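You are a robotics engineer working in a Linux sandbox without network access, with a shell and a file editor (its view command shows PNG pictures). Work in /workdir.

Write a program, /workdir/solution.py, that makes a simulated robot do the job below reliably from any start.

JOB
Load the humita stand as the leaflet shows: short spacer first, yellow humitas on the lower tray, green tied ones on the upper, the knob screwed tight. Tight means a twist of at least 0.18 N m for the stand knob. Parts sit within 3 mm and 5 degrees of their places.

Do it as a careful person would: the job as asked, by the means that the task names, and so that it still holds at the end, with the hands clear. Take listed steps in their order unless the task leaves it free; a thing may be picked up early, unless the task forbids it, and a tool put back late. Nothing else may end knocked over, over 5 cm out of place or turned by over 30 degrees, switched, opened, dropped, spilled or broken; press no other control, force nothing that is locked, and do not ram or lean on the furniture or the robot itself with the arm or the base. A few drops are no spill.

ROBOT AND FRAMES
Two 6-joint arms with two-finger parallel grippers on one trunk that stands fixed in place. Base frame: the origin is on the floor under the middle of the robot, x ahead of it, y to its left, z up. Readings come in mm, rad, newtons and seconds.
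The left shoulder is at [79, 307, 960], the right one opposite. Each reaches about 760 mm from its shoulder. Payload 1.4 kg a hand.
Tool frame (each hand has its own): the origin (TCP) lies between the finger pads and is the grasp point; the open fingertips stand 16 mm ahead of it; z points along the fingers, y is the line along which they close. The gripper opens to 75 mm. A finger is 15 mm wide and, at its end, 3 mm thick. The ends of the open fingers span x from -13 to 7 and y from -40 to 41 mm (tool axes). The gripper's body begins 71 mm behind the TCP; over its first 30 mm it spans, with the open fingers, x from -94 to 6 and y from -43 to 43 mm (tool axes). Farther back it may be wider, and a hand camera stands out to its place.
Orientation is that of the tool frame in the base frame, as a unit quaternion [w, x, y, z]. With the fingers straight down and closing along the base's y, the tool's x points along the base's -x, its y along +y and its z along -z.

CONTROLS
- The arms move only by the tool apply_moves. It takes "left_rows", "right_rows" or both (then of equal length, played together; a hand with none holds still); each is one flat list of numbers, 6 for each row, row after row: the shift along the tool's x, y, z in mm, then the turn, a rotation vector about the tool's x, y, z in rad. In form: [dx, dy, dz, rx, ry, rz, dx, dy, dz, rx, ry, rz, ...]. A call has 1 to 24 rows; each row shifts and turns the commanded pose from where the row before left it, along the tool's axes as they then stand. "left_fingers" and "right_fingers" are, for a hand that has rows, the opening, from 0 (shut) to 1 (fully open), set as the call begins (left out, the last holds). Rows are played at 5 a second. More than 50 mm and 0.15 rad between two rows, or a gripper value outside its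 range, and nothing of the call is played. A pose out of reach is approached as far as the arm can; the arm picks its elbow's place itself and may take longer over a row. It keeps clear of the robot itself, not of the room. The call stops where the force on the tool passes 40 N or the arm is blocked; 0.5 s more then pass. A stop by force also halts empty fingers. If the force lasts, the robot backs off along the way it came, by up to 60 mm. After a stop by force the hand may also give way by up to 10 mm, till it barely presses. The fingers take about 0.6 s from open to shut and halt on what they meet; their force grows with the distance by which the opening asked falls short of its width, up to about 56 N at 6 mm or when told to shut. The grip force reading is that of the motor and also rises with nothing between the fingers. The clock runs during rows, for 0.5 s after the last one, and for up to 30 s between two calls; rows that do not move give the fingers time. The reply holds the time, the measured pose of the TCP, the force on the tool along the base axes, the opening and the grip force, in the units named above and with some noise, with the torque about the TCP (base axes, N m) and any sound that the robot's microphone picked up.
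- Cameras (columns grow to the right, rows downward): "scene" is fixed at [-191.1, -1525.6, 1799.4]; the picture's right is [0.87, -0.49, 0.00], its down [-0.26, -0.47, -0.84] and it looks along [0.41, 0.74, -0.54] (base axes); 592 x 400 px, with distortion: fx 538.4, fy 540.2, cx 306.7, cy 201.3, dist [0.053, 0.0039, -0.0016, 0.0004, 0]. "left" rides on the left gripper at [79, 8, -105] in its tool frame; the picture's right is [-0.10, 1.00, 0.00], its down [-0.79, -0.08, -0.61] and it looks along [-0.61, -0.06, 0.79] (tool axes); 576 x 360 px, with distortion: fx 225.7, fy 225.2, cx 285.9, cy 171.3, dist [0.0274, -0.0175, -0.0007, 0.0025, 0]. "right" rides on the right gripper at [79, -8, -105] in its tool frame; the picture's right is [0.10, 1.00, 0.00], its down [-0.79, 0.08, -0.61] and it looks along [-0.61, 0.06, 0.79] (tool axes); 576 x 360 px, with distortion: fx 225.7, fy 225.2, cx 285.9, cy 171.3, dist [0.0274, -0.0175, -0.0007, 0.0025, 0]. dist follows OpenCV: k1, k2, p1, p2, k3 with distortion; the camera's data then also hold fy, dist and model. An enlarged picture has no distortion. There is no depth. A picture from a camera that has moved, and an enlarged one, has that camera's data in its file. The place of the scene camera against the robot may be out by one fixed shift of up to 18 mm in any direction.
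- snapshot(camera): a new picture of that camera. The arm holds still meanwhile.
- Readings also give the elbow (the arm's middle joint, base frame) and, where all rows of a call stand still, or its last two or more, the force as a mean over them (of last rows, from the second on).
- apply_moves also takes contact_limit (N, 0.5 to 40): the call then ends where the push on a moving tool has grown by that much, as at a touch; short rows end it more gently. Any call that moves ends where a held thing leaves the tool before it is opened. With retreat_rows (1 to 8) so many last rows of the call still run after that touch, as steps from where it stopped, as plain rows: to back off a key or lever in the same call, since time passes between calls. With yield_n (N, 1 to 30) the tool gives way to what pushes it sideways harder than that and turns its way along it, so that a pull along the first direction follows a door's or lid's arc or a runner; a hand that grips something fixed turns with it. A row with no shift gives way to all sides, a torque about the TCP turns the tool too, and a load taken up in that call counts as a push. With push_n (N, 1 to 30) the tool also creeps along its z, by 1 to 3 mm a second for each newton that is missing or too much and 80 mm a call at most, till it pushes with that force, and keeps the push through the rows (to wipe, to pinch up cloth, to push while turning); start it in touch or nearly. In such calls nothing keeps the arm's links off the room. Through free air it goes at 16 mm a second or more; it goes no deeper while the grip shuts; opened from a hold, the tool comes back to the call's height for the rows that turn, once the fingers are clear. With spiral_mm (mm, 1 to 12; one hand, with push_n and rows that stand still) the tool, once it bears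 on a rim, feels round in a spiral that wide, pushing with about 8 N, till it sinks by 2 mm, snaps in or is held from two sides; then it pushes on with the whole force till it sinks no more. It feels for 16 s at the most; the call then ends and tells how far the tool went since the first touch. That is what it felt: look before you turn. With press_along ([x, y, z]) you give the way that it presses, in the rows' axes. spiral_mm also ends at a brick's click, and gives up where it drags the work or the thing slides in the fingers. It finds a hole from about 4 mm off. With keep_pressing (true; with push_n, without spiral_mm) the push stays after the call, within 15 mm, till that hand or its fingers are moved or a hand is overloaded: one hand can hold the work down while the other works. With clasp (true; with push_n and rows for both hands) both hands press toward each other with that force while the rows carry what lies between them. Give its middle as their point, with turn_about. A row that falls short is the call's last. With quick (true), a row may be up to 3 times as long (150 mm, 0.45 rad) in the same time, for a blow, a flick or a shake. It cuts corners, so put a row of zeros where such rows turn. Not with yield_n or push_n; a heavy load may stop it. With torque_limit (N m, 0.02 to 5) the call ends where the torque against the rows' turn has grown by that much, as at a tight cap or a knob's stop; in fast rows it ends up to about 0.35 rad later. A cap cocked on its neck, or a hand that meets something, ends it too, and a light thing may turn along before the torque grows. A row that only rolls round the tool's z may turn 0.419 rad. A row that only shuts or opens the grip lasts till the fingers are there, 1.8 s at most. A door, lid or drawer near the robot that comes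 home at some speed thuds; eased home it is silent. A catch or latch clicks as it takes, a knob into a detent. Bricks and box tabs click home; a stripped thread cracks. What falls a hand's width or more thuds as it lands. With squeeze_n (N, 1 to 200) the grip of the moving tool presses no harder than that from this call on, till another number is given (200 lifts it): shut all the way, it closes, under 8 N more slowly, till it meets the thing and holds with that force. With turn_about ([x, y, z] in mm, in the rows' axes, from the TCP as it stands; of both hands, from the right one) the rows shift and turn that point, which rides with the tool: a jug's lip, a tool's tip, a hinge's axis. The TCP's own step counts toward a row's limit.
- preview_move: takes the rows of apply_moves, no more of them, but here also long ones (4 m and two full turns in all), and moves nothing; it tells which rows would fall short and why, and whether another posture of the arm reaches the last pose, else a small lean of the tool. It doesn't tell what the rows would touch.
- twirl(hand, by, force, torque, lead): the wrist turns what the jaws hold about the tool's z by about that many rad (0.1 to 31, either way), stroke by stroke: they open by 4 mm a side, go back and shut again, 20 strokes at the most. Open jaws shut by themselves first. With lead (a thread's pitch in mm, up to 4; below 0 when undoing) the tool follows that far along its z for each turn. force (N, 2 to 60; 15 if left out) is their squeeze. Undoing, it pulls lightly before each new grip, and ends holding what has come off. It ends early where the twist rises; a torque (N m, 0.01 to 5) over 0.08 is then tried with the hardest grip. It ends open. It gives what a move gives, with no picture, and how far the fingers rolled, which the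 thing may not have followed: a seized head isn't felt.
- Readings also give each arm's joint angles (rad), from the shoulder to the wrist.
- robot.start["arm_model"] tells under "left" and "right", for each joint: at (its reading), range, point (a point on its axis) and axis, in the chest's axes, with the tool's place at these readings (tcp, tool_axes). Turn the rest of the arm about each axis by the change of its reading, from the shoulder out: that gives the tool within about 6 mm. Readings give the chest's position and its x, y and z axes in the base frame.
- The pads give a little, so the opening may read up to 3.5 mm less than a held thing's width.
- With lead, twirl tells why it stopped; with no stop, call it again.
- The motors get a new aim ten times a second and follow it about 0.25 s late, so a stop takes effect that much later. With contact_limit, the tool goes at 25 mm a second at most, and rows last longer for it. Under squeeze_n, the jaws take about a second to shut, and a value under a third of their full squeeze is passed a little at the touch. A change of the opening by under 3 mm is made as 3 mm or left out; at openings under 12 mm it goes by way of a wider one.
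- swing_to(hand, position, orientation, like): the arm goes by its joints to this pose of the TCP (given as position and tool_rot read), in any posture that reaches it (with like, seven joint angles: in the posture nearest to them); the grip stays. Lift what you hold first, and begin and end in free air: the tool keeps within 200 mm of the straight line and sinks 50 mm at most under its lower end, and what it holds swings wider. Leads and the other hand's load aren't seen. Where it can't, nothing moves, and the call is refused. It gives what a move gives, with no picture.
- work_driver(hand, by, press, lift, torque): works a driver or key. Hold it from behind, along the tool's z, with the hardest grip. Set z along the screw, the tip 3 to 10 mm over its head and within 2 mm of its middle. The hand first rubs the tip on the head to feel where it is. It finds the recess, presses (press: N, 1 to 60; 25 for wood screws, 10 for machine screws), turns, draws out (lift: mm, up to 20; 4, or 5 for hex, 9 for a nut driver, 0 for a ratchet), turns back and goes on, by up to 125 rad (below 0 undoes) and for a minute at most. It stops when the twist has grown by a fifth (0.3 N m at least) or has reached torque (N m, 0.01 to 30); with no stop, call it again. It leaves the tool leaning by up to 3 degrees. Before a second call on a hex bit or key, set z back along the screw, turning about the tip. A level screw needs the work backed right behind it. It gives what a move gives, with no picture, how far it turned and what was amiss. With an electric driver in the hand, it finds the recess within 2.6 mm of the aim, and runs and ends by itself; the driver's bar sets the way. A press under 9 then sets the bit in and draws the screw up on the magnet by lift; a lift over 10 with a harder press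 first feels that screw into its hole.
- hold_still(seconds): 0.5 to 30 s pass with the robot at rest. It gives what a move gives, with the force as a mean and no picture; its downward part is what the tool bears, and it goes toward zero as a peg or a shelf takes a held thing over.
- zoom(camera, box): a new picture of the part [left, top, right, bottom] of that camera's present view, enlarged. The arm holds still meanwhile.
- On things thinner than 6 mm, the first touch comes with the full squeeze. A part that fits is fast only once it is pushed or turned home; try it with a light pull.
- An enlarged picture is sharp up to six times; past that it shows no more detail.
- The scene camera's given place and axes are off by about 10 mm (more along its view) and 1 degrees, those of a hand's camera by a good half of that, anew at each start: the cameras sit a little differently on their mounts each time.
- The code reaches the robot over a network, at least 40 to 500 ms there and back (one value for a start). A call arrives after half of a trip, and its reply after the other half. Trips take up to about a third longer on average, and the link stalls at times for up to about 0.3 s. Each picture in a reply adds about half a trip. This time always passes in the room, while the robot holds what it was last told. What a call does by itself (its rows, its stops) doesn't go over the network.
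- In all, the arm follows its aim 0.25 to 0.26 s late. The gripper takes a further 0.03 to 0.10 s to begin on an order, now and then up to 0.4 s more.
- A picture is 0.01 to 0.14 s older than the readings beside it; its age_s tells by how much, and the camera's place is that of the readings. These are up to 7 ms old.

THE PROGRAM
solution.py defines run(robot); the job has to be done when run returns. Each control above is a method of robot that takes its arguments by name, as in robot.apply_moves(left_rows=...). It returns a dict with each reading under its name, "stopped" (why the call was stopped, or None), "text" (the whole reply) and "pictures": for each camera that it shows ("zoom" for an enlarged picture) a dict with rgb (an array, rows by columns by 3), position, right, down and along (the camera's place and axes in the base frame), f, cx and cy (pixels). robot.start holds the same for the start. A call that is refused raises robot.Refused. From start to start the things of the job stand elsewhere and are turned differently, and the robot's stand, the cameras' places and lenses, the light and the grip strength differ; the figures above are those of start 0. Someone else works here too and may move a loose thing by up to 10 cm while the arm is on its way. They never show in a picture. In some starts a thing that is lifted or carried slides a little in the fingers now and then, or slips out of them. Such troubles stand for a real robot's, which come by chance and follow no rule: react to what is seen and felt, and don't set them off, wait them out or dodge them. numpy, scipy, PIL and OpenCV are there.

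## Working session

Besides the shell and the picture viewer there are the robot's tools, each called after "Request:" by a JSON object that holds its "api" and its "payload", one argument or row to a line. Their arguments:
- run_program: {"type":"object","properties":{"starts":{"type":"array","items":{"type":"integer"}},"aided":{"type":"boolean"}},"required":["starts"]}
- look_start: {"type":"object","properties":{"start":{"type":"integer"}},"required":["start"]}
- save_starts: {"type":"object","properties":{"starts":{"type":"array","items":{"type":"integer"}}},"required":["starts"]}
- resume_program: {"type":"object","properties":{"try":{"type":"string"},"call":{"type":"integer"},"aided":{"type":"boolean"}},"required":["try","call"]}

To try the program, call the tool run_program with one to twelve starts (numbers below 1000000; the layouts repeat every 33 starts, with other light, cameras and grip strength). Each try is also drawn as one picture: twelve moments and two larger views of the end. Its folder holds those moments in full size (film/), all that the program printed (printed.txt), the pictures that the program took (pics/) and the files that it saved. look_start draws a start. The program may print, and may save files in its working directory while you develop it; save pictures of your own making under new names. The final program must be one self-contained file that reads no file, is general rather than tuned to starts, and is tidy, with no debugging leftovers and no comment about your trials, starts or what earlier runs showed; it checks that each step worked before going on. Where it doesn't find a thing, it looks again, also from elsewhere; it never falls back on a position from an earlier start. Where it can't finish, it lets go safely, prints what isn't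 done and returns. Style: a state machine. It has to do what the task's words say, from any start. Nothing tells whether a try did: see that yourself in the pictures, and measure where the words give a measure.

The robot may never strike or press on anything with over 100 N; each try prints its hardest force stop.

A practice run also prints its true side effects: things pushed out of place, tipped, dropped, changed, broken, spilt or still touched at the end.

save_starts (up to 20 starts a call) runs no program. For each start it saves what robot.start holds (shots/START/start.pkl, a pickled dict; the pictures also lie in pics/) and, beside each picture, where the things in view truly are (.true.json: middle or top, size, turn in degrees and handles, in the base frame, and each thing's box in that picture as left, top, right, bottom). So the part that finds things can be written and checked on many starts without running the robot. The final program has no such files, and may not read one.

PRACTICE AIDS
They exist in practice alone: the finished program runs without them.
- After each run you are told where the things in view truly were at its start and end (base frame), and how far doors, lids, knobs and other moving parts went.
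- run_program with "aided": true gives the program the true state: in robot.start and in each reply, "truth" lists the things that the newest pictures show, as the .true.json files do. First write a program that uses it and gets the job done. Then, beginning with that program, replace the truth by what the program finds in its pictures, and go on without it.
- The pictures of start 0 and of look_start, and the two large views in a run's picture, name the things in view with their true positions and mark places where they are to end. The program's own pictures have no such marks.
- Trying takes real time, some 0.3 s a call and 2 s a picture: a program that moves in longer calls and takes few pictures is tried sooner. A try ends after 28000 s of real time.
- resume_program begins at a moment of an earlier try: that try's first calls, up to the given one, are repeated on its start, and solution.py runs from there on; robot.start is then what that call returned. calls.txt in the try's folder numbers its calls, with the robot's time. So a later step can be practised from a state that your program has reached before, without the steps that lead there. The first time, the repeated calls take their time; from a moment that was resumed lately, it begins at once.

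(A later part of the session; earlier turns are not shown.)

```bash
cd /workdir; cat src/p7*
```

```text
# ---------------------------------------------------------------- two arms at one table

def rest_joints(side):
    return np.array([0.7 * SIGN[side], -0.15, 1.85, 1.2, 0, 0])


class Cell:
    """The arms and the world that they share; one arm works while the other rests out of its way."""

    def __init__(self, robot):
        self.robot, self.world = robot, World()
        self.arms = [Arm(robot, 'right'), Arm(robot, 'left')]
        self.active = None

    def spread_arms(self):
        for arm in self.arms:
            arm.follow([rest_joints(arm.side)], opening=8)

    def park(self):
        if self.active:
            arm = self.active
            self.travel(arm, arm.cal.tool(rest_joints(arm.side)))
            self.active = None

    def travel(self, arm, T, wait=0, opening=None, margin=16.0):
        """Move a hand to a pose through free air."""
        if self.active is not arm:
            self.park()
            self.active = arm
        if opening is not None and opening > arm.opening:
            arm.opening = opening
        for _ in range(3):
            why = arm.follow(self.world.route(arm, T, margin), 130 if arm.held else 220, wait, opening=opening)
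            arm.check_hold()
            if not why:
                return
            if 'out of reach' not in why:
                break
        raise Trouble('the %s arm was stopped on its way: %s' % (arm.side, why))

    def nearest_arm(self, point):
        return min(self.arms, key=lambda arm: norm(point - shoulder(arm.side)) - 60 * (arm is self.active))


# ---------------------------------------------------------------- finding and measuring things

COUNTS = {'board': 2, 'tray': 2, 'foot': 1, 'yellow humita': 4, 'green humita': 4, 'knob': 1, 'long spacer': 1,
          'short spacer': 1}
TABLE_REGION = (150, -780), (960, 780)
HALF_PICTURES = ([0, 0, 320, 200], [256, 0, 576, 200])
# Hand poses for pictures of the whole table: x, y (outward), z, azimuth (outward) and tilt in degrees.
OVERVIEW = [(300, 430, 1000, 10, 3), (430, 410, 1010, 5, 22), (440, 140, 1010, -15, 22), (300, 130, 1000, -15, 3)]
SECOND_OVERVIEW = [(260, 520, 975, -20, 0), (470, 500, 975, -20, 28), (510, 270, 975, 35, 28),
                   (480, 80, 975, -50, 30), (260, 260, 965, 0, -5)]


class Eyes:
    """Everything that is done with the hands' cameras."""

    def __init__(self, cell):
        self.cell, self.world = cell, cell.world
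        self.calibrator = Calibrator(cell.arms)

    def overview(self, arm, x, y, z, azimuth, tilt):
        s = SIGN[arm.side]
        self.cell.travel(arm, shift(x, y * s, z) @ pointing(deg(azimuth * s), deg(tilt)), wait=3, opening=8)
        views = [View(arm.robot.zoom(camera=arm.side, box=box)['pictures']['zoom'], arm) for box in HALF_PICTURES]
        if len(arm.samples) < 2 * len(OVERVIEW):
            arm.samples += views
            arm.table_colour = table_colour(arm.samples)
        return views

    def sight_tray(self, arm, guess):
        """Add a picture of a tray on the table to the calibration."""
        calibrator = self.calibrator
        known = calibrator.count(arm)
        away = [norm(T[:2, 3] - guess[:2, 3]) for T, _ in calibrator.markers]
        marker = int(np.argmin(away)) if min(away, default=NEVER) < 200 else None
        if marker is not None:
            guess = upright(*guess[:3, 3], yaw_of(calibrator.markers[marker][0]))
        view = photograph(arm, apply(guess, ring(160 if known < 3 else 135)))
        for pitch in [0] if known else deg([0, -3.5, 3.5, -7, 7]):
            T, count = find_tray(view, view.pitched(guess, pitch), span=60 if known < 3 else 24)
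            if T is not None:
                calibrator.add(view, calibrator.add_marker(T, True) if marker is None else marker, T, count)
                calibrator.solve()
                return

    def calibrate_roughly(self, places):
        """Look over the table, and use each tray that shows on the way to calibrate the arms."""
        views = []
        for arm in self.cell.arms:
            for place in places:
                views += self.overview(arm, *place)
                top = TopView(views[-2:], *TABLE_REGION, 4.0)
                near = (norm(top.points - views[-1].eye[:2], axis=-1) < 590) & (top.points[..., 0] > 430)
                for x, y, _, likeness in top.candidates('tray', near, 2):
                    if likeness > (0.6 if self.calibrator.count(arm) else 0.38):
                        self.sight_tray(arm, upright(x, y, TABLE))
        return views

    def sighting_poses(self, arm, count):
        """Postures, as unlike as can be, from which a tray shows well; each with that tray's pose."""
        trays = np.array([T for T, _ in self.calibrator.markers] + [t.pose for t in self.world.of('tray')])
        trays = trays[[k for k, T in enumerate(trays) if not (norm(trays[:k, :2, 3] - T[:2, 3], axis=1) < 200).any()]]
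        r, bearing, z, azimuth, tilt = grid(
            np.arange(300, 620, 50), deg(np.arange(-45, 61, 15)) * -SIGN[arm.side],
            (830, 900, 980) if self.world.of('foot') else (950, 1000), deg(np.arange(-90, 91, 30)),
            deg([-10, 10, 28, 45]))
        x, y, _ = shoulder(arm.side)
        poses = shift(x + r * np.cos(bearing), y + r * np.sin(bearing), z) @ pointing(bearing + azimuth, tilt)
        cameras = poses @ arm.cal.mount
        p = apply(inv(cameras), trays[:, :3, 3])
        far, u, v = norm(p, axis=2), p[..., 0] / p[..., 2], p[..., 1] / p[..., 2]
        shows = ((p[..., 2] > 0) & (abs(u) < 0.8) & (v > -0.55) & (v < 0.3 * abs(u) - 0.05) & (far > 170)
                 & (far < 560) & ((cameras[:, 2, 3, None] - TABLE) / far > 0.48))
        good = np.nonzero(shows.any(1) & (joint_room(arm.cal.joints(poses)) > 0.12))[0]
        good = good[self.world.clearance(arm, poses[good], 10) > 45]
        if not len(good):
            return []
        poses, which = poses[good], np.where(shows, far, np.inf).argmin(1)[good]
        q = arm.cal.joints(poses)
        features = np.c_[q * (1.5, 1.5, 1.2, 1, 1, 0.7), which]
        picks = [norm(features - features.mean(0), axis=1).argmin()]
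        while len(picks) < count:
            picks.append(norm(features[:, None] - features[picks], axis=2).min(1).argmax())
        order = [picks.pop(0)]
        while picks:
            order.append(picks.pop(norm(q[picks] - q[order[-1]], axis=1).argmin()))
        return [(poses[k], trays[which[k]]) for k in order]

    def calibrate(self):
        """Find how the arms truly stand, from many pictures of the trays. True if they agree."""
        calibrator = self.calibrator
        views = self.calibrate_roughly(SECOND_OVERVIEW if self.cell.active else OVERVIEW)
        if not calibrator.markers:
            return False
        self.take_stock(views)
        for arm in self.cell.arms[::-1]:
            for T, tray in self.sighting_poses(arm, 10):
                self.cell.travel(arm, T, wait=3, opening=8, margin=30)
                self.sight_tray(arm, tray)
        return min(map(calibrator.count, self.cell.arms)) >= 5 and np.median(np.abs(calibrator.solve())) < 2

    def follow_stand(self, views):
        """Find the stand roughly, in case someone has moved it; then blank it out of the pictures."""
        world, (foot,) = self.world, self.world.of('foot')
        widest = world.top_tray() or foot
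        top = TopView(views, widest.xy - 280, widest.xy + 280, floor=widest.pose[2, 3])
        for x, y, _, likeness in top.candidates(widest.kind, norm(top.points - widest.xy, axis=-1) < 130, 1):
            if likeness > 0.4 and norm((x, y) - widest.xy) > 10:
                world.move_stand(shift(*(x, y) - widest.xy) @ foot.pose)
        if widest is not foot:
            parts = [t.hull(4) for t in world.on_stand() if t is not foot] + [apply(foot.pose, ring(8, ROD_TOP))]
            for view in views:
                view.screens, view.layers = [np.vstack(parts)], {}

    def take_stock(self, views):
        """Find, in pictures of the whole table, all things that lie on it."""
        world, begun = self.world, self.world.begun
        for view in views:
            view.screens, view.layers = [], {}
            view.update()
        world.things = [t for t in world.things if begun and (t.fitted or t.kind in ('board', 'foot'))]
        top = TopView(views, *TABLE_REGION)
        if begun:
            self.follow_stand(views)
        else:
            world.corners = top.table_outline()
        for kind, count in COUNTS.items():
            world.things += find_things(world, top, kind, count - len(world.of(kind)))
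        if not begun:
            world.back = max([t.xy[0] + SHAPES[t.kind][0][2] for t in world.things] + [520])

    def missing(self):
        return [kind for kind, count in COUNTS.items() if len(self.world.of(kind)) < count]

    def survey(self):
        """Look over the whole table, and once more from other places if something is missing."""
        views = []
        for places in (OVERVIEW, SECOND_OVERVIEW):
            for arm in sorted(self.cell.arms, key=lambda arm: arm is not self.cell.active):
                for place in places:
                    views += self.overview(arm, *place)
            self.take_stock(views)
            if not self.missing():
                break

    def face(self, arm, point, distance, steep, turn=0.0, without=(), spread=15.0, opening=None):
        """Bring the camera to where it sees a point well."""
        T, cost = self.world.viewpoint(arm, point, distance, deg(steep), deg(turn), without, spread)
        if cost > 100:
            raise Trouble('no place from which to look')
        self.cell.travel(arm, T, wait=3, opening=opening)

    def remeasure(self, arm, thing, reach=7.0):
        """A thing's pose by a picture from where the hand is, or None if it doesn't show where it should."""
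        view = photograph(arm, thing.hull(16))
        if thing.kind == 'tray':
            T, _ = find_tray(view, thing.pose, span=24, least=30)
            return T if T is None else upright(*T[:2, 3], thing.pose[2, 3], yaw_of(T))
        T, borne_out = measure(self.world, [view], thing.kind, thing.pose, reach)
        return T if borne_out > 0.5 else None

    def locate(self, arm, thing, opening=None):
        """Measure a loose thing from near by."""
        for turn in (0, 35):
            self.face(arm, apply(thing.pose, (0, 0, 12)), 250 if thing.kind in ('tray', 'foot') else 200, 58, turn,
                      [thing], 48 if thing.kind in HUMITAS else 20, opening)
            if not thing.on_table:
                self.sight_top_tray(arm)
            T = self.remeasure(arm, thing)
            if T is not None:
                thing.pose = T
                return
        raise Trouble('the %s is not where it was' % thing.kind)

    def locate_rod(self, arm, whole_turn=False):
        """Measure the rod's top from two sides, and with it the stand."""
        world = self.world
        foot, = world.of('foot')
        covered = max([108] + [t.pose[2, 3] + t.height - TABLE for t in world.on_stand() if t.kind == 'tray'])
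        yaws = deg([0] if covered > 125 else np.arange(-45, 45, 1.5) if whole_turn else np.arange(-9, 9.1))
        for turns, reach in (((-35, 35), 4), ((55, -10), 8)):
            views = []
            for turn in turns:
                self.face(arm, apply(foot.pose, (0, 0, 134)), 160, 35, turn, world.on_stand(), 8)
                views.append(photograph(arm, apply(foot.pose, np.vstack([ring(14, 104), ring(14, 152)]))))
            T, clarity = match_edges(views, foot.pose, lambda eye: rod_edges(eye, covered), yaws, reach)
            if clarity > 0.27:
                world.move_stand(upright(*T[:2, 3], TABLE, yaw_of(T)))
                return
        raise Trouble('the rod is not where it was')

    def sight_top_tray(self, arm):
        """Measure the stand's top tray from where the hand is. Returns the picture if the tray showed in it."""
        tray = self.world.top_tray()
        view = photograph(arm, tray.hull(5))
        for span in (12, 30):
            T, _ = find_tray(view, tray.pose, span, least=25)
            if T is not None:
                self.world.move_top_tray(T)
                return view
        return None

    def views_of_top_tray(self, arm, point, distance, steep, spread=15.0):
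        """Pictures that show the top tray, taken one by one on the way round a point of the stand."""
        for turn in (0, -35, 35):
            self.face(arm, point, distance, steep, turn, self.world.of(*HUMITAS, 'knob', 'tray'), spread)
            view = self.sight_top_tray(arm)
            if view:
                yield view

    def locate_stand(self, arm):
        """Measure the stand, whichever way it is turned."""
        (foot,), tray = self.world.of('foot'), self.world.top_tray()
        if not tray:
            self.locate(arm, foot)
            self.locate_rod(arm, whole_turn=True)
        elif not any(self.views_of_top_tray(arm, apply(tray.pose, (0, 0, 10)), 260, 62)):
            raise Trouble('the stand is not where it was')
        elif abs(wrap(yaw_of(tray.pose) - yaw_of(foot.pose), np.pi / 2)) > deg(8):
            foot.pose = upright(*foot.xy, TABLE, yaw_of(tray.pose))

    def search_top_tray(self):
        """Look on the stand's top tray for things that are not on the table."""
        world, tray = self.world, self.world.top_tray()
        middle = apply(tray.pose, TRAY_FLOOR * UP)
        views = list(self.views_of_top_tray(self.cell.nearest_arm(middle), middle, 260, 65))
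        top = TopView(views, tray.xy - 150, tray.xy + 150, floor=tray.pose[2, 3] + TRAY_FLOOR)
        for kind in HUMITAS + ('knob',) if views else ():
            world.things += find_things(world, top, kind, COUNTS[kind] - len(world.of(kind)))

    def is_seated(self, arm, thing):
        """Whether a spacer, a tray or the knob shows on the rod at the pose that it is thought to have."""
        if thing.kind in SPACERS:
            return self.spacer_shows(arm, thing)
        if thing.kind == 'knob':
            return self.knob_gap(arm) < THREAD_LENGTH + 4
        height = thing.pose[2, 3]
        seen = any(self.views_of_top_tray(arm, apply(thing.pose, (0, 0, 10)), 240, 55))
        return seen and abs(thing.pose[2, 3] - height) < 6

    def offset_in_pocket(self, arm, humita, pocket):
        """How far a humita on the top tray is from a pocket's middle: along, across and in yaw."""
        for _ in self.views_of_top_tray(arm, apply(humita.pose, (0, 0, 12)), 220, 62, 52):
            T = self.remeasure(arm, humita, 5.0)
            if T is not None:
                humita.pose = T
                offset = inv(self.world.top_tray().pose @ pocket) @ T
                return np.r_[offset[:2, 3], wrap(yaw_of(offset), np.pi)]
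        raise Trouble('the %s does not show on the tray' % humita.kind)

    def spacer_shows(self, arm, spacer):
        """Whether a spacer shows at its seat on the rod."""
        for turn in (0, -35, 35):
            self.face(arm, apply(spacer.pose, (0, 0, spacer.height)), 180, 40, turn, self.world.on_stand(), 10)
            view = photograph(arm, spacer.hull(16))
            if match_edges([view], spacer.pose, lambda eye: spacer_edges(eye, spacer.height))[1] > 0.09:
                return True
        return False

    def knob_gap(self, arm):
        """How far the knob stands above the top tray's hub; endless if it does not show there."""
        knob, tray = self.world.of('knob')[0], self.world.top_tray()
        for _ in self.views_of_top_tray(arm, apply(knob.pose, (0, 0, 5)), 210, 38):
            hub = upright(*apply(tray.pose, (0, 0, tray.height / 2))[:2], tray.pose[2, 3] + tray.height)
            T, borne_out, _ = fit_outline([photograph(arm, knob.hull(14))], OUTLINES['knob'], hub @ shift(z=4),
                                          [0.5, 0.5, 6, 0.02, 0.02, 1e-4], 7.0)
            if borne_out > 0.45:
                knob.pose = upright(*hub[:2, 3], T[2, 3])
                return T[2, 3] - hub[2, 3]
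        return np.inf

    def inspect(self, arm):
        """Measure how the held thing sits in the hand."""
        thing = arm.held
        guess = arm.tool @ inv(thing.grasp)
        view = photograph(arm, thing.hull(10, guess))
        guess = view.tool @ inv(thing.grasp)
        if thing.kind == 'tray':
            T, _ = find_tray(view, guess, least=25)
        elif thing.kind in HUMITAS:
            T, borne_out, _ = fit_outline([view], OUTLINES[thing.kind], guess, [3, 1, 2, 0.02, 0.05, 0.02], 5.0)
            T = T if borne_out > 0.45 else None
        else:
            T = None
        if T is not None:
            thing.grasp = inv(T) @ view.tool
```

```bash
cd /workdir; cat src/p8* src/p9*
```

```text
# ---------------------------------------------------------------- taking and placing things

# Where a part is tried, one place after the other, till the rod's tip enters it.
PROBES = np.vstack([np.zeros(3), ring(3.3, 0, 6), ring(6.2, 0, 12)])
SHOULDER_PROBES = np.vstack([np.zeros(3), ring(2.3, 0, 6)[[0, 2, 4, 1, 3, 5]]])


class Screwing:
    """Keeps track of the knob on its thread: long strokes while it runs free, small steps at the end."""

    TWIST = 0.27        # N m above that of the running knob, at which it is left

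    def __init__(self, gap):
        self.way = gap / THREAD_PITCH * 2 * np.pi       # the turn that should bring it down
        self.turned, self.free, self.wary = 0.0, [0.1], False
        self.seated = None      # how far it had turned when it met the hub
        self.tight = False

    def height(self):
        return max(0.0, self.way - self.turned) * THREAD_PITCH / (2 * np.pi)

    def hopeful(self):
        return self.turned < self.way + 4 * np.pi

    def step(self):
        """How far the knob may go before the twist is read again."""
        if self.seated:
            return deg(4)
        return deg(12) if self.wary else max(deg(12), self.way - deg(130) - self.turned)

    def note(self, step, torque, stopped):
        """Take in a step and the torque at its end."""
        self.turned += step
        twist = torque - np.median(self.free)
        self.wary = bool(stopped)
        if self.seated:
            self.tight = twist > self.TWIST * (0.7 if self.turned > self.seated + deg(70) else 1)
            self.seated = self.seated if twist > 0.04 else None
        elif twist > 0.08:
            self.seated = self.turned
        elif not stopped:
            self.free.append(torque)


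class Hands:
    """Everything that is done with the grippers."""

    def __init__(self, cell, eyes):
        self.cell, self.eyes, self.world = cell, eyes, cell.world

    def rise(self, arm, height, speed=70, wait=0):
        arm.glide(self.world.raised(arm, arm.tool, arm.tool[2, 3] + height), speed, wait)

    def approach(self, arm, thing, grasp):
        """Bring the open hand over a thing, and make sure that it is still there."""
        world, (wide, close) = self.world, openings(thing.kind)
        for _ in range(2):
            self.eyes.locate(arm, thing, wide)
            T = level(thing.pose) @ grasp
            costs = [crowding_cost(world.changed([thing]), arm, T, opening) for opening in (wide, close)]
            hover = world.raised(arm, T, T[2, 3] + thing.height - GRIPS[thing.kind].corner + 14)
            self.cell.travel(arm, hover, wait=2, opening=wide if costs[0] < costs[1] + 0.7 else close)
            if not thing.on_table and self.eyes.sight_top_tray(arm):
                break
            seen = self.eyes.remeasure(arm, thing, 5.0)
            if seen is not None:
                thing.pose = seen if thing.kind == 'tray' else shift(*(seen - thing.pose)[:2, 3] / 2) @ thing.pose
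                break

    def take(self, arm, thing, grasp):
        """Close the hand on a thing."""
        grip = GRIPS[thing.kind]
        self.approach(arm, thing, grasp)
        frame = level(thing.pose)
        arm.glide(frame @ grasp, 50, wait=1)
        arm.settle(frame @ grasp, level=1.5, height=1.2, turn=deg(1.5), point=PINCH)
        if arm.miss(frame @ grasp, PINCH) > 5:
            raise Trouble('the hand does not get to the ' + thing.kind)
        arm.rest(2, opening=0, squeeze_n=grip.squeeze)
        across = arm.tool[:3, 1]
        frame[:2, 3] -= across[:2] * apply(inv(arm.tool), frame[:3, 3] + (grip.corner + 8) * UP)[1]
        if thing.kind in HUMITAS + ('foot',):
            frame = frame @ spin(2, wrap(heading(across) - yaw_of(frame), np.pi / 2))
        thing.grasp = inv(frame) @ arm.tool
        arm.held, arm.weight = thing, grip.weight
        arm.check_hold()

    def lift(self, arm):
        """Lift the held thing; a tray is first drawn out from under the stand."""
        for tray in self.world.of('tray'):
            away = np.r_[arm.held.xy - tray.xy, 0]
            if tray.fitted and arm.held.kind == 'tray' and norm(away) < TRAYS_APART - 5:
                arm.glide(shift(z=9) @ arm.tool, 30, wait=1)
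                arm.glide(shift(*away * (TRAYS_APART / norm(away) - 1)) @ arm.tool, 50, wait=1)
        self.rise(arm, 25, 50, wait=2)
        self.eyes.inspect(arm)

    def let_go(self, arm, at, rise):
        """Open the fingers and lift the hand off what it held."""
        thing = arm.held
        arm.rest(2, opening=openings(thing.kind)[1] + 2)
        arm.held, arm.weight, arm.push = None, 0.0, np.zeros(3)
        if thing.kind == 'foot':
            self.world.move_stand(at)
        thing.pose, thing.grasp = at, None
        self.rise(arm, rise)

    def slide(self, arm, target):
        """Slide the held foot over the table, bearing most of its weight."""
        foot = arm.held
        arm.glide(arm.tool, wait=2)
        for attempt in range(4):
            now = arm.tool @ inv(foot.grasp)
            way = (target - now)[:3, 3] * (1, 1, 0)
            if norm(way) < 3 and abs(wrap(yaw_of(target) - yaw_of(now))) < deg(5):
                break
            arm.push = way / norm(way) * (0.6 + 0.5 * attempt)
            arm.glide(target @ foot.grasp, 45, wait=1)
        self.leave_foot(arm)

    def leave_foot(self, arm):
        arm.weight, arm.push = 0.0, np.zeros(3)
        arm.glide(arm.tool, wait=2)
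        at = arm.tool @ inv(arm.held.grasp)
        self.let_go(arm, upright(*at[:2, 3], TABLE, yaw_of(at)), 65)

    def carry(self, arm, target, height):
        """Bring the held thing to some height over a target."""
        T = target @ arm.held.grasp
        self.cell.travel(arm, self.world.raised(arm, T, T[2, 3] + height), wait=2)
        self.eyes.inspect(arm)

    def set_down(self, arm, target, fine=False):
        """Lower the held thing to a target just beneath it, and let go."""
        thing = arm.held
        grip, centre = GRIPS[thing.kind], apply(inv(thing.grasp), (0, 0, 5))
        T = shift(z=4 if thing.kind in HUMITAS else 1.2) @ target @ thing.grasp
        arm.glide(shift(z=6) @ T, 50, wait=1)
        if fine:
            arm.settle(shift(z=6) @ T, level=2.0, height=3, point=centre, tries=3)
        arm.glide(T, 30, wait=1)
        arm.settle(T, *(1.1, 2.0) if fine else (3.0, 1.5), point=centre)
        if thing.kind == 'tray':
            arm.weight = 0.0
            arm.glide(shift(z=-1.5) @ arm.tool, 20, wait=1)
        at = arm.tool @ inv(thing.grasp)
        self.let_go(arm, upright(*at[:2, 3], target[2, 3], yaw_of(at)), thing.height - grip.corner + 14)

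    def put(self, arm, target):
        """Put the held thing down on the table."""
        self.carry(arm, target, 30)
        self.set_down(arm, target)

    def lay(self, arm, pocket):
        """Lay the held humita in a pocket of the top tray."""
        tray, (along, across, yaw) = self.world.top_tray(), -0.7 * arm.held.drift
        self.carry(arm, tray.pose @ pocket, 36)
        self.eyes.sight_top_tray(arm)
        self.set_down(arm, tray.pose @ pocket @ upright(along, across, 0, yaw), fine=True)

    def sink(self, arm, seat, z, slack):
        """Lower the held part along the rod to a height, pressing lightly if need be. True if it got there."""
        for force in (0.0, 2.0):
            arm.push = -force * UP
            arm.glide(shift(z=z - seat[2, 3]) @ seat @ arm.held.grasp, 25, wait=1)
            arm.push = np.zeros(3)
            if (arm.tool @ inv(arm.held.grasp))[2, 3] < z + slack:
                return True
        return False

    def find_tip(self, arm, seat):
        """Lower the held part over the rod's tip, feeling round for it. Returns the seat as it was felt."""
        thing = arm.held
        depth, slack = (8.5, 5.0) if thing.kind == 'knob' else (12.0, 6.0)
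        self.carry(arm, over_rod(seat), 6)
        for probe in shift(*PROBES.T) @ seat:
            above = over_rod(probe) @ thing.grasp
            arm.glide(above, 30, wait=1)
            arm.settle(above, level=0.7, height=3, turn=deg(0.7), point=inv(thing.grasp)[:3, 3])
            if self.sink(arm, probe, TABLE + ROD_TOP - depth, slack):
                return probe
            arm.glide(above, 30)
        raise Trouble('the %s does not go over the rod' % thing.kind)

    def rub(self, arm, seat, azimuth):
        """Push the held part slowly to and fro across the rod, bearing on it lightly and turning it a little."""
        height, commands = (arm.tool @ inv(arm.held.grasp))[2, 3] - 6, []
        for a, yaw in zip(azimuth + deg([0, 180, 60, 240, 120, 300]), deg([3, -3, 6, -6, 9, 0])):
            q = arm.cal.joints(shift(z=height - seat[2, 3]) @ seat @ spin(2, yaw) @ arm.held.grasp)
            for force in (0.8, 1.8, 2.8, 2.8):
                arm.push = np.array([force * np.cos(a), force * np.sin(a), -0.4])
                commands.append(q + arm.sag(q))
        arm.push = np.zeros(3)
        arm.send(commands + [q + arm.sag(q)], 1)

    def pass_shoulder(self, arm, seat):
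        """Get the held part from the round stud onto the square rod. Returns the seat as it was felt."""
        for k, probe in enumerate(shift(*SHOULDER_PROBES.T) @ seat):
            if k:
                arm.glide(shift(z=TABLE + 137 - seat[2, 3]) @ probe @ arm.held.grasp, 25, wait=1)
            if self.sink(arm, probe, TABLE + 118, 5.0):
                return probe
            self.rub(arm, probe, deg(30) * k)
            if self.sink(arm, probe, TABLE + 118, 5.0):
                return probe
        return None

    def thread(self, arm, seat):
        """Lower the held spacer or tray down the rod."""
        thing = arm.held
        felt = self.pass_shoulder(arm, self.find_tip(arm, seat))
        end = release_pose(thing.kind, shift(z=1.5) @ seat, thing.grasp)[2, 3]
        for z in [z for z in TABLE + np.array([95, 70]) if z > end + 6] + [end] if felt is not None else ():
            felt = shift(*(arm.tool @ inv(thing.grasp) - felt)[:2, 3] / 2) @ felt
            if not self.sink(arm, felt, z, 5.0):
                self.rub(arm, felt, 0.0)
                if not self.sink(arm, felt, z, 7.0):
                    felt = None
                    break
        if felt is None:
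            arm.glide(over_rod(seat) @ thing.grasp, 25)
            raise Trouble('the %s sticks on the rod' % thing.kind)
        self.let_go(arm, seat, TABLE + ROD_TOP + 25 - arm.tool[2, 3])

    def roll(self, arm, centre, grasp, start, end, speed=200, wait=0, **options):
        """Swing the hand round the knob's axis. Returns why it was stopped, or None."""
        yaws = np.linspace(start, end, int(abs(end - start) / deg(4)) + 2)[1:]
        return arm.follow(arm.through(centre @ spin(2, yaws) @ grasp), speed, wait, **options)

    def start_knob(self, arm, seat):
        """Set the held knob on the stud, and give it a first turn."""
        first, last = widest_turn(self.world, arm, over_rod(seat), arm.held.grasp)
        last = max(last, first - 4 * KNOB_FACE)
        felt = self.find_tip(arm, seat @ spin(2, first)) @ spin(2, -first)
        arm.push = -2.0 * UP
        self.roll(arm, felt @ shift(z=THREAD_LENGTH), arm.held.grasp, first, last, 150)
        arm.push = np.zeros(3)
        arm.glide(arm.tool, wait=1)
        self.let_go(arm, seat @ shift(z=THREAD_LENGTH), 35)

    def screw(self, arm, centre, grasp, first, stroke, gap):
        """Turn the knob clockwise, stroke by stroke, till it is tight; gap is how high it stands now."""
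        wide, screwing = openings('knob')[0], Screwing(gap)
        start = centre @ shift(z=gap) @ spin(2, first) @ grasp
        self.cell.travel(arm, self.world.raised(arm, start, start[2, 3] + 30), wait=1, opening=wide)
        arm.glide(start, 50, wait=2)
        while screwing.hopeful():
            arm.rest(2, opening=0, squeeze_n=32)
            if abs(arm.width - GRIPS['knob'].width) > 4:
                raise Trouble('the knob is not between the fingers')
            yaw = first
            while yaw > first - stroke + 0.01 and not screwing.tight:
                step, quick = min(screwing.step(), yaw - first + stroke), screwing.step() > deg(20)
                arm.push = -2.0 * UP * (screwing.turned < 2 * np.pi)
                stopped = self.roll(arm, centre @ shift(z=screwing.height()), grasp, yaw, yaw - step,
                                    *(220, 0) if quick else (120, 2), **({'torque_limit': 0.25} if quick else {}))
                arm.push = np.zeros(3)
                step = wrap(yaw - yaw_of(arm.tool @ inv(grasp))) if stopped else step
                screwing.note(step, arm.moment[2], stopped)
                yaw -= step
            here = centre @ shift(z=screwing.height())
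            if screwing.seated:
                self.roll(arm, here, grasp, yaw, yaw + deg(2.5), 100)
            arm.rest(2, opening=wide)
            if screwing.tight:
                break
            self.roll(arm, here, grasp, yaw, first, 250, 1)
        self.rise(arm, 35)
        if not screwing.tight:
            raise Trouble('the knob does not get tight')

    def withdraw(self, arm):
        """Get the hand free: what it holds goes back to where it was taken from."""
        arm.push = np.zeros(3)
        if arm.held and arm.held.kind == 'foot':
            self.leave_foot(arm)
        elif arm.held:
            self.put(arm, level(arm.held.pose))
        else:
            arm.rest(2, opening=min(75, max(arm.opening, arm.width + 12)))
            self.rise(arm, 50)


# ---------------------------------------------------------------- the job

MOST_TROUBLES = 14
MOST_SLIDES = 5


class Job:
    """The state machine: each state is a method that returns the next one, or None at the end."""

    def __init__(self, robot):
        self.robot, self.cell = robot, Cell(robot)
        self.world, self.arms = self.cell.world, self.cell.arms
        self.eyes = Eyes(self.cell)
        self.hands = Hands(self.cell, self.eyes)
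        self.plan = None
        self.transfer, self.arrives = None, False       # the transfer under way; whether it ends on the stand
        self.pocket = None                              # its target in the top tray's frame, for a humita
        self.calibrated = self.tight = self.done = False
        self.troubles = self.slides = 0

    def advance(self, state):
        try:
            return state()
        except Exception as why:
            print('Trouble:', why)
            self.troubles += 1
            return None if state == self.finish else self.recover if self.troubles <= MOST_TROUBLES else self.finish

    def calibrate(self):
        if not self.cell.active:
            self.cell.spread_arms()
        self.calibrated = self.eyes.calibrate()
        if not self.calibrated:
            raise Trouble('the pictures of the trays do not tell how the arms stand')
        return self.survey

    def survey(self):
        self.eyes.survey()
        missing = self.eyes.missing()
        if self.world.begun:
            return self.search_stand
        if missing:
            raise Trouble('cannot find: ' + ', '.join(missing))
        self.plan = Plan(self.world, self.arms, choose_spot(self.world, self.arms))
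        return self.choose

    def search_stand(self):
        """Measure the stand anew; what is not on the table may have come to rest on it."""
        foot, = self.world.of('foot')
        arm, kind = self.cell.nearest_arm(foot.pose[:3, 3]), self.plan.due()
        self.eyes.locate_stand(arm)
        if not self.world.top_tray():
            self.check_foot()
        if not foot.fitted:
            return self.choose
        self.plan.spot = foot.pose
        if kind in self.eyes.missing() and kind not in HUMITAS:
            part = Thing(kind, self.plan.targets(kind)[0])
            self.world.things.append(part)
            if not self.check_seat(arm, part):
                self.world.things.remove(part)
        if self.eyes.missing() and self.world.top_tray():
            self.eyes.search_top_tray()
        return self.choose

    def choose(self):
        if self.world.loose('foot'):
            self.transfer, self.arrives = self.plan.placing_foot()
            return self.fetch
        self.plan.spot = self.world.of('foot')[0].pose
        if not self.plan.due():
            return self.review if self.tight else self.tighten
        self.transfer, self.arrives = self.plan.loading()
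        return self.aim if self.arrives else self.fetch

    def aim(self):
        """Refer the target to the stand as the arm that is to bring the thing sees it."""
        _, arm, thing, _, target = self.transfer
        if thing.kind in HUMITAS:
            self.pocket = inv(level(self.world.top_tray().pose)) @ target
        else:
            self.eyes.locate_rod(arm)
            self.transfer = self.transfer._replace(target=self.world.of('foot')[0].pose @ inv(self.plan.spot) @ target)
        return self.fetch

    def fetch(self):
        _, arm, thing, grasp, _ = self.transfer
        self.hands.take(arm, thing, grasp)
        if thing.kind != 'foot':
            self.hands.lift(arm)
        return self.deliver

    def deliver(self):
        _, arm, thing, _, target = self.transfer
        if not self.arrives:
            self.hands.put(arm, target)
        elif thing.kind == 'foot':
            self.hands.slide(arm, target)
        elif thing.kind in HUMITAS:
            self.hands.lay(arm, self.pocket)
        elif thing.kind == 'knob':
            self.hands.start_knob(arm, target)
        else:
            self.hands.thread(arm, target)
        return self.check

    def check(self):
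        """See whether the thing has ended where it was to go."""
        _, arm, thing, *_ = self.transfer
        if not self.arrives:
            self.eyes.locate(arm, thing)
        elif thing.kind == 'foot':
            self.eyes.locate_stand(arm)
            self.slides += 1
            self.check_foot()
        elif thing.kind in HUMITAS:
            self.check_humita(arm, thing, self.pocket)
        elif not self.check_seat(arm, thing):
            raise Trouble('the %s is not on its seat' % thing.kind)
        return self.choose

    def check_foot(self):
        """The foot is well placed if the job can be done from where it stands about as well as was planned."""
        foot, = self.world.of('foot')
        miss = inv(self.plan.spot) @ foot.pose
        foot.fitted = True
        if max(norm(miss[:2, 3]) / 4, abs(wrap(yaw_of(miss), np.pi / 2)) / deg(5)) > 1:
            here, planned = (rehearse(self.world, self.arms, spot, 130) for spot in (foot.pose, self.plan.spot))
            foot.fitted = here < planned + 2 * self.slides or self.slides >= MOST_SLIDES

    def check_seat(self, arm, part):
        """A part counts as fitted only if it shows on the rod."""
        part.fitted = True
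        try:
            seated = self.eyes.is_seated(arm, part)
        finally:
            part.fitted = False
        part.fitted = seated
        return seated

    def check_humita(self, arm, humita, pocket):
        """A humita that is not well within the tolerance stays loose, and will be laid again."""
        offset = self.eyes.offset_in_pocket(arm, humita, pocket)
        share = max(norm(offset[:2]) / 3.0, abs(offset[2]) / deg(5))
        humita.layings += 1
        humita.fitted = share < min(0.62 + 0.1 * humita.layings, 0.97) or humita.layings > 5 and share < 2
        humita.drift = np.clip(humita.drift + offset, *np.outer((-1, 1), (3, 3, deg(4))))

    def tighten(self):
        tray = self.world.top_tray()
        arm, *strokes = knob_strokes(self.world, self.arms, upright(*tray.xy, TABLE + STEPS[-1][1]))
        knob, = self.world.of('knob')
        if not self.check_seat(arm, knob):
            raise Trouble('the knob is not on the rod')
        gap = knob.pose[2, 3] - tray.pose[2, 3] - tray.height
        self.hands.screw(arm, upright(*knob.xy, knob.pose[2, 3] - gap), *strokes, gap)
        if self.eyes.knob_gap(arm) > 3:
            raise Trouble('the knob is tight but not down')
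        self.tight = True
        return self.review

    def review(self):
        """See whether the green humitas have kept their places."""
        for humita in self.world.of('green humita'):
            pockets = self.world.top_tray().pose @ POCKETS
            pocket = POCKETS[norm(pockets[:, :2, 3] - humita.xy, axis=1).argmin()]
            offset = self.eyes.offset_in_pocket(self.cell.nearest_arm(humita.pose[:3, 3]), humita, pocket)
            if (norm(offset[:2]) > 2.8 or abs(offset[2]) > deg(4.7)) and humita.layings <= 5:
                humita.fitted, humita.drift = False, np.zeros(3)
                return self.choose
        self.done = True
        return self.finish

    def recover(self):
        """Get the hand free, and look at everything anew."""
        if self.cell.active:
            self.hands.withdraw(self.cell.active)
        return self.survey if self.calibrated else self.calibrate

    def finish(self):
        if not self.done:
            left = [kind for kind, _ in STEPS[self.plan.step() if self.plan else 0:]]
            print('Not done:', ', '.join(left + ['tightening the knob'] * (not self.tight)) or 'the last look')
            if self.cell.active:
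                self.hands.withdraw(self.cell.active)
        self.cell.park()
        return None


def run(robot):
    job = Job(robot)
    state = job.calibrate
    while state:
        state = job.advance(state)
```

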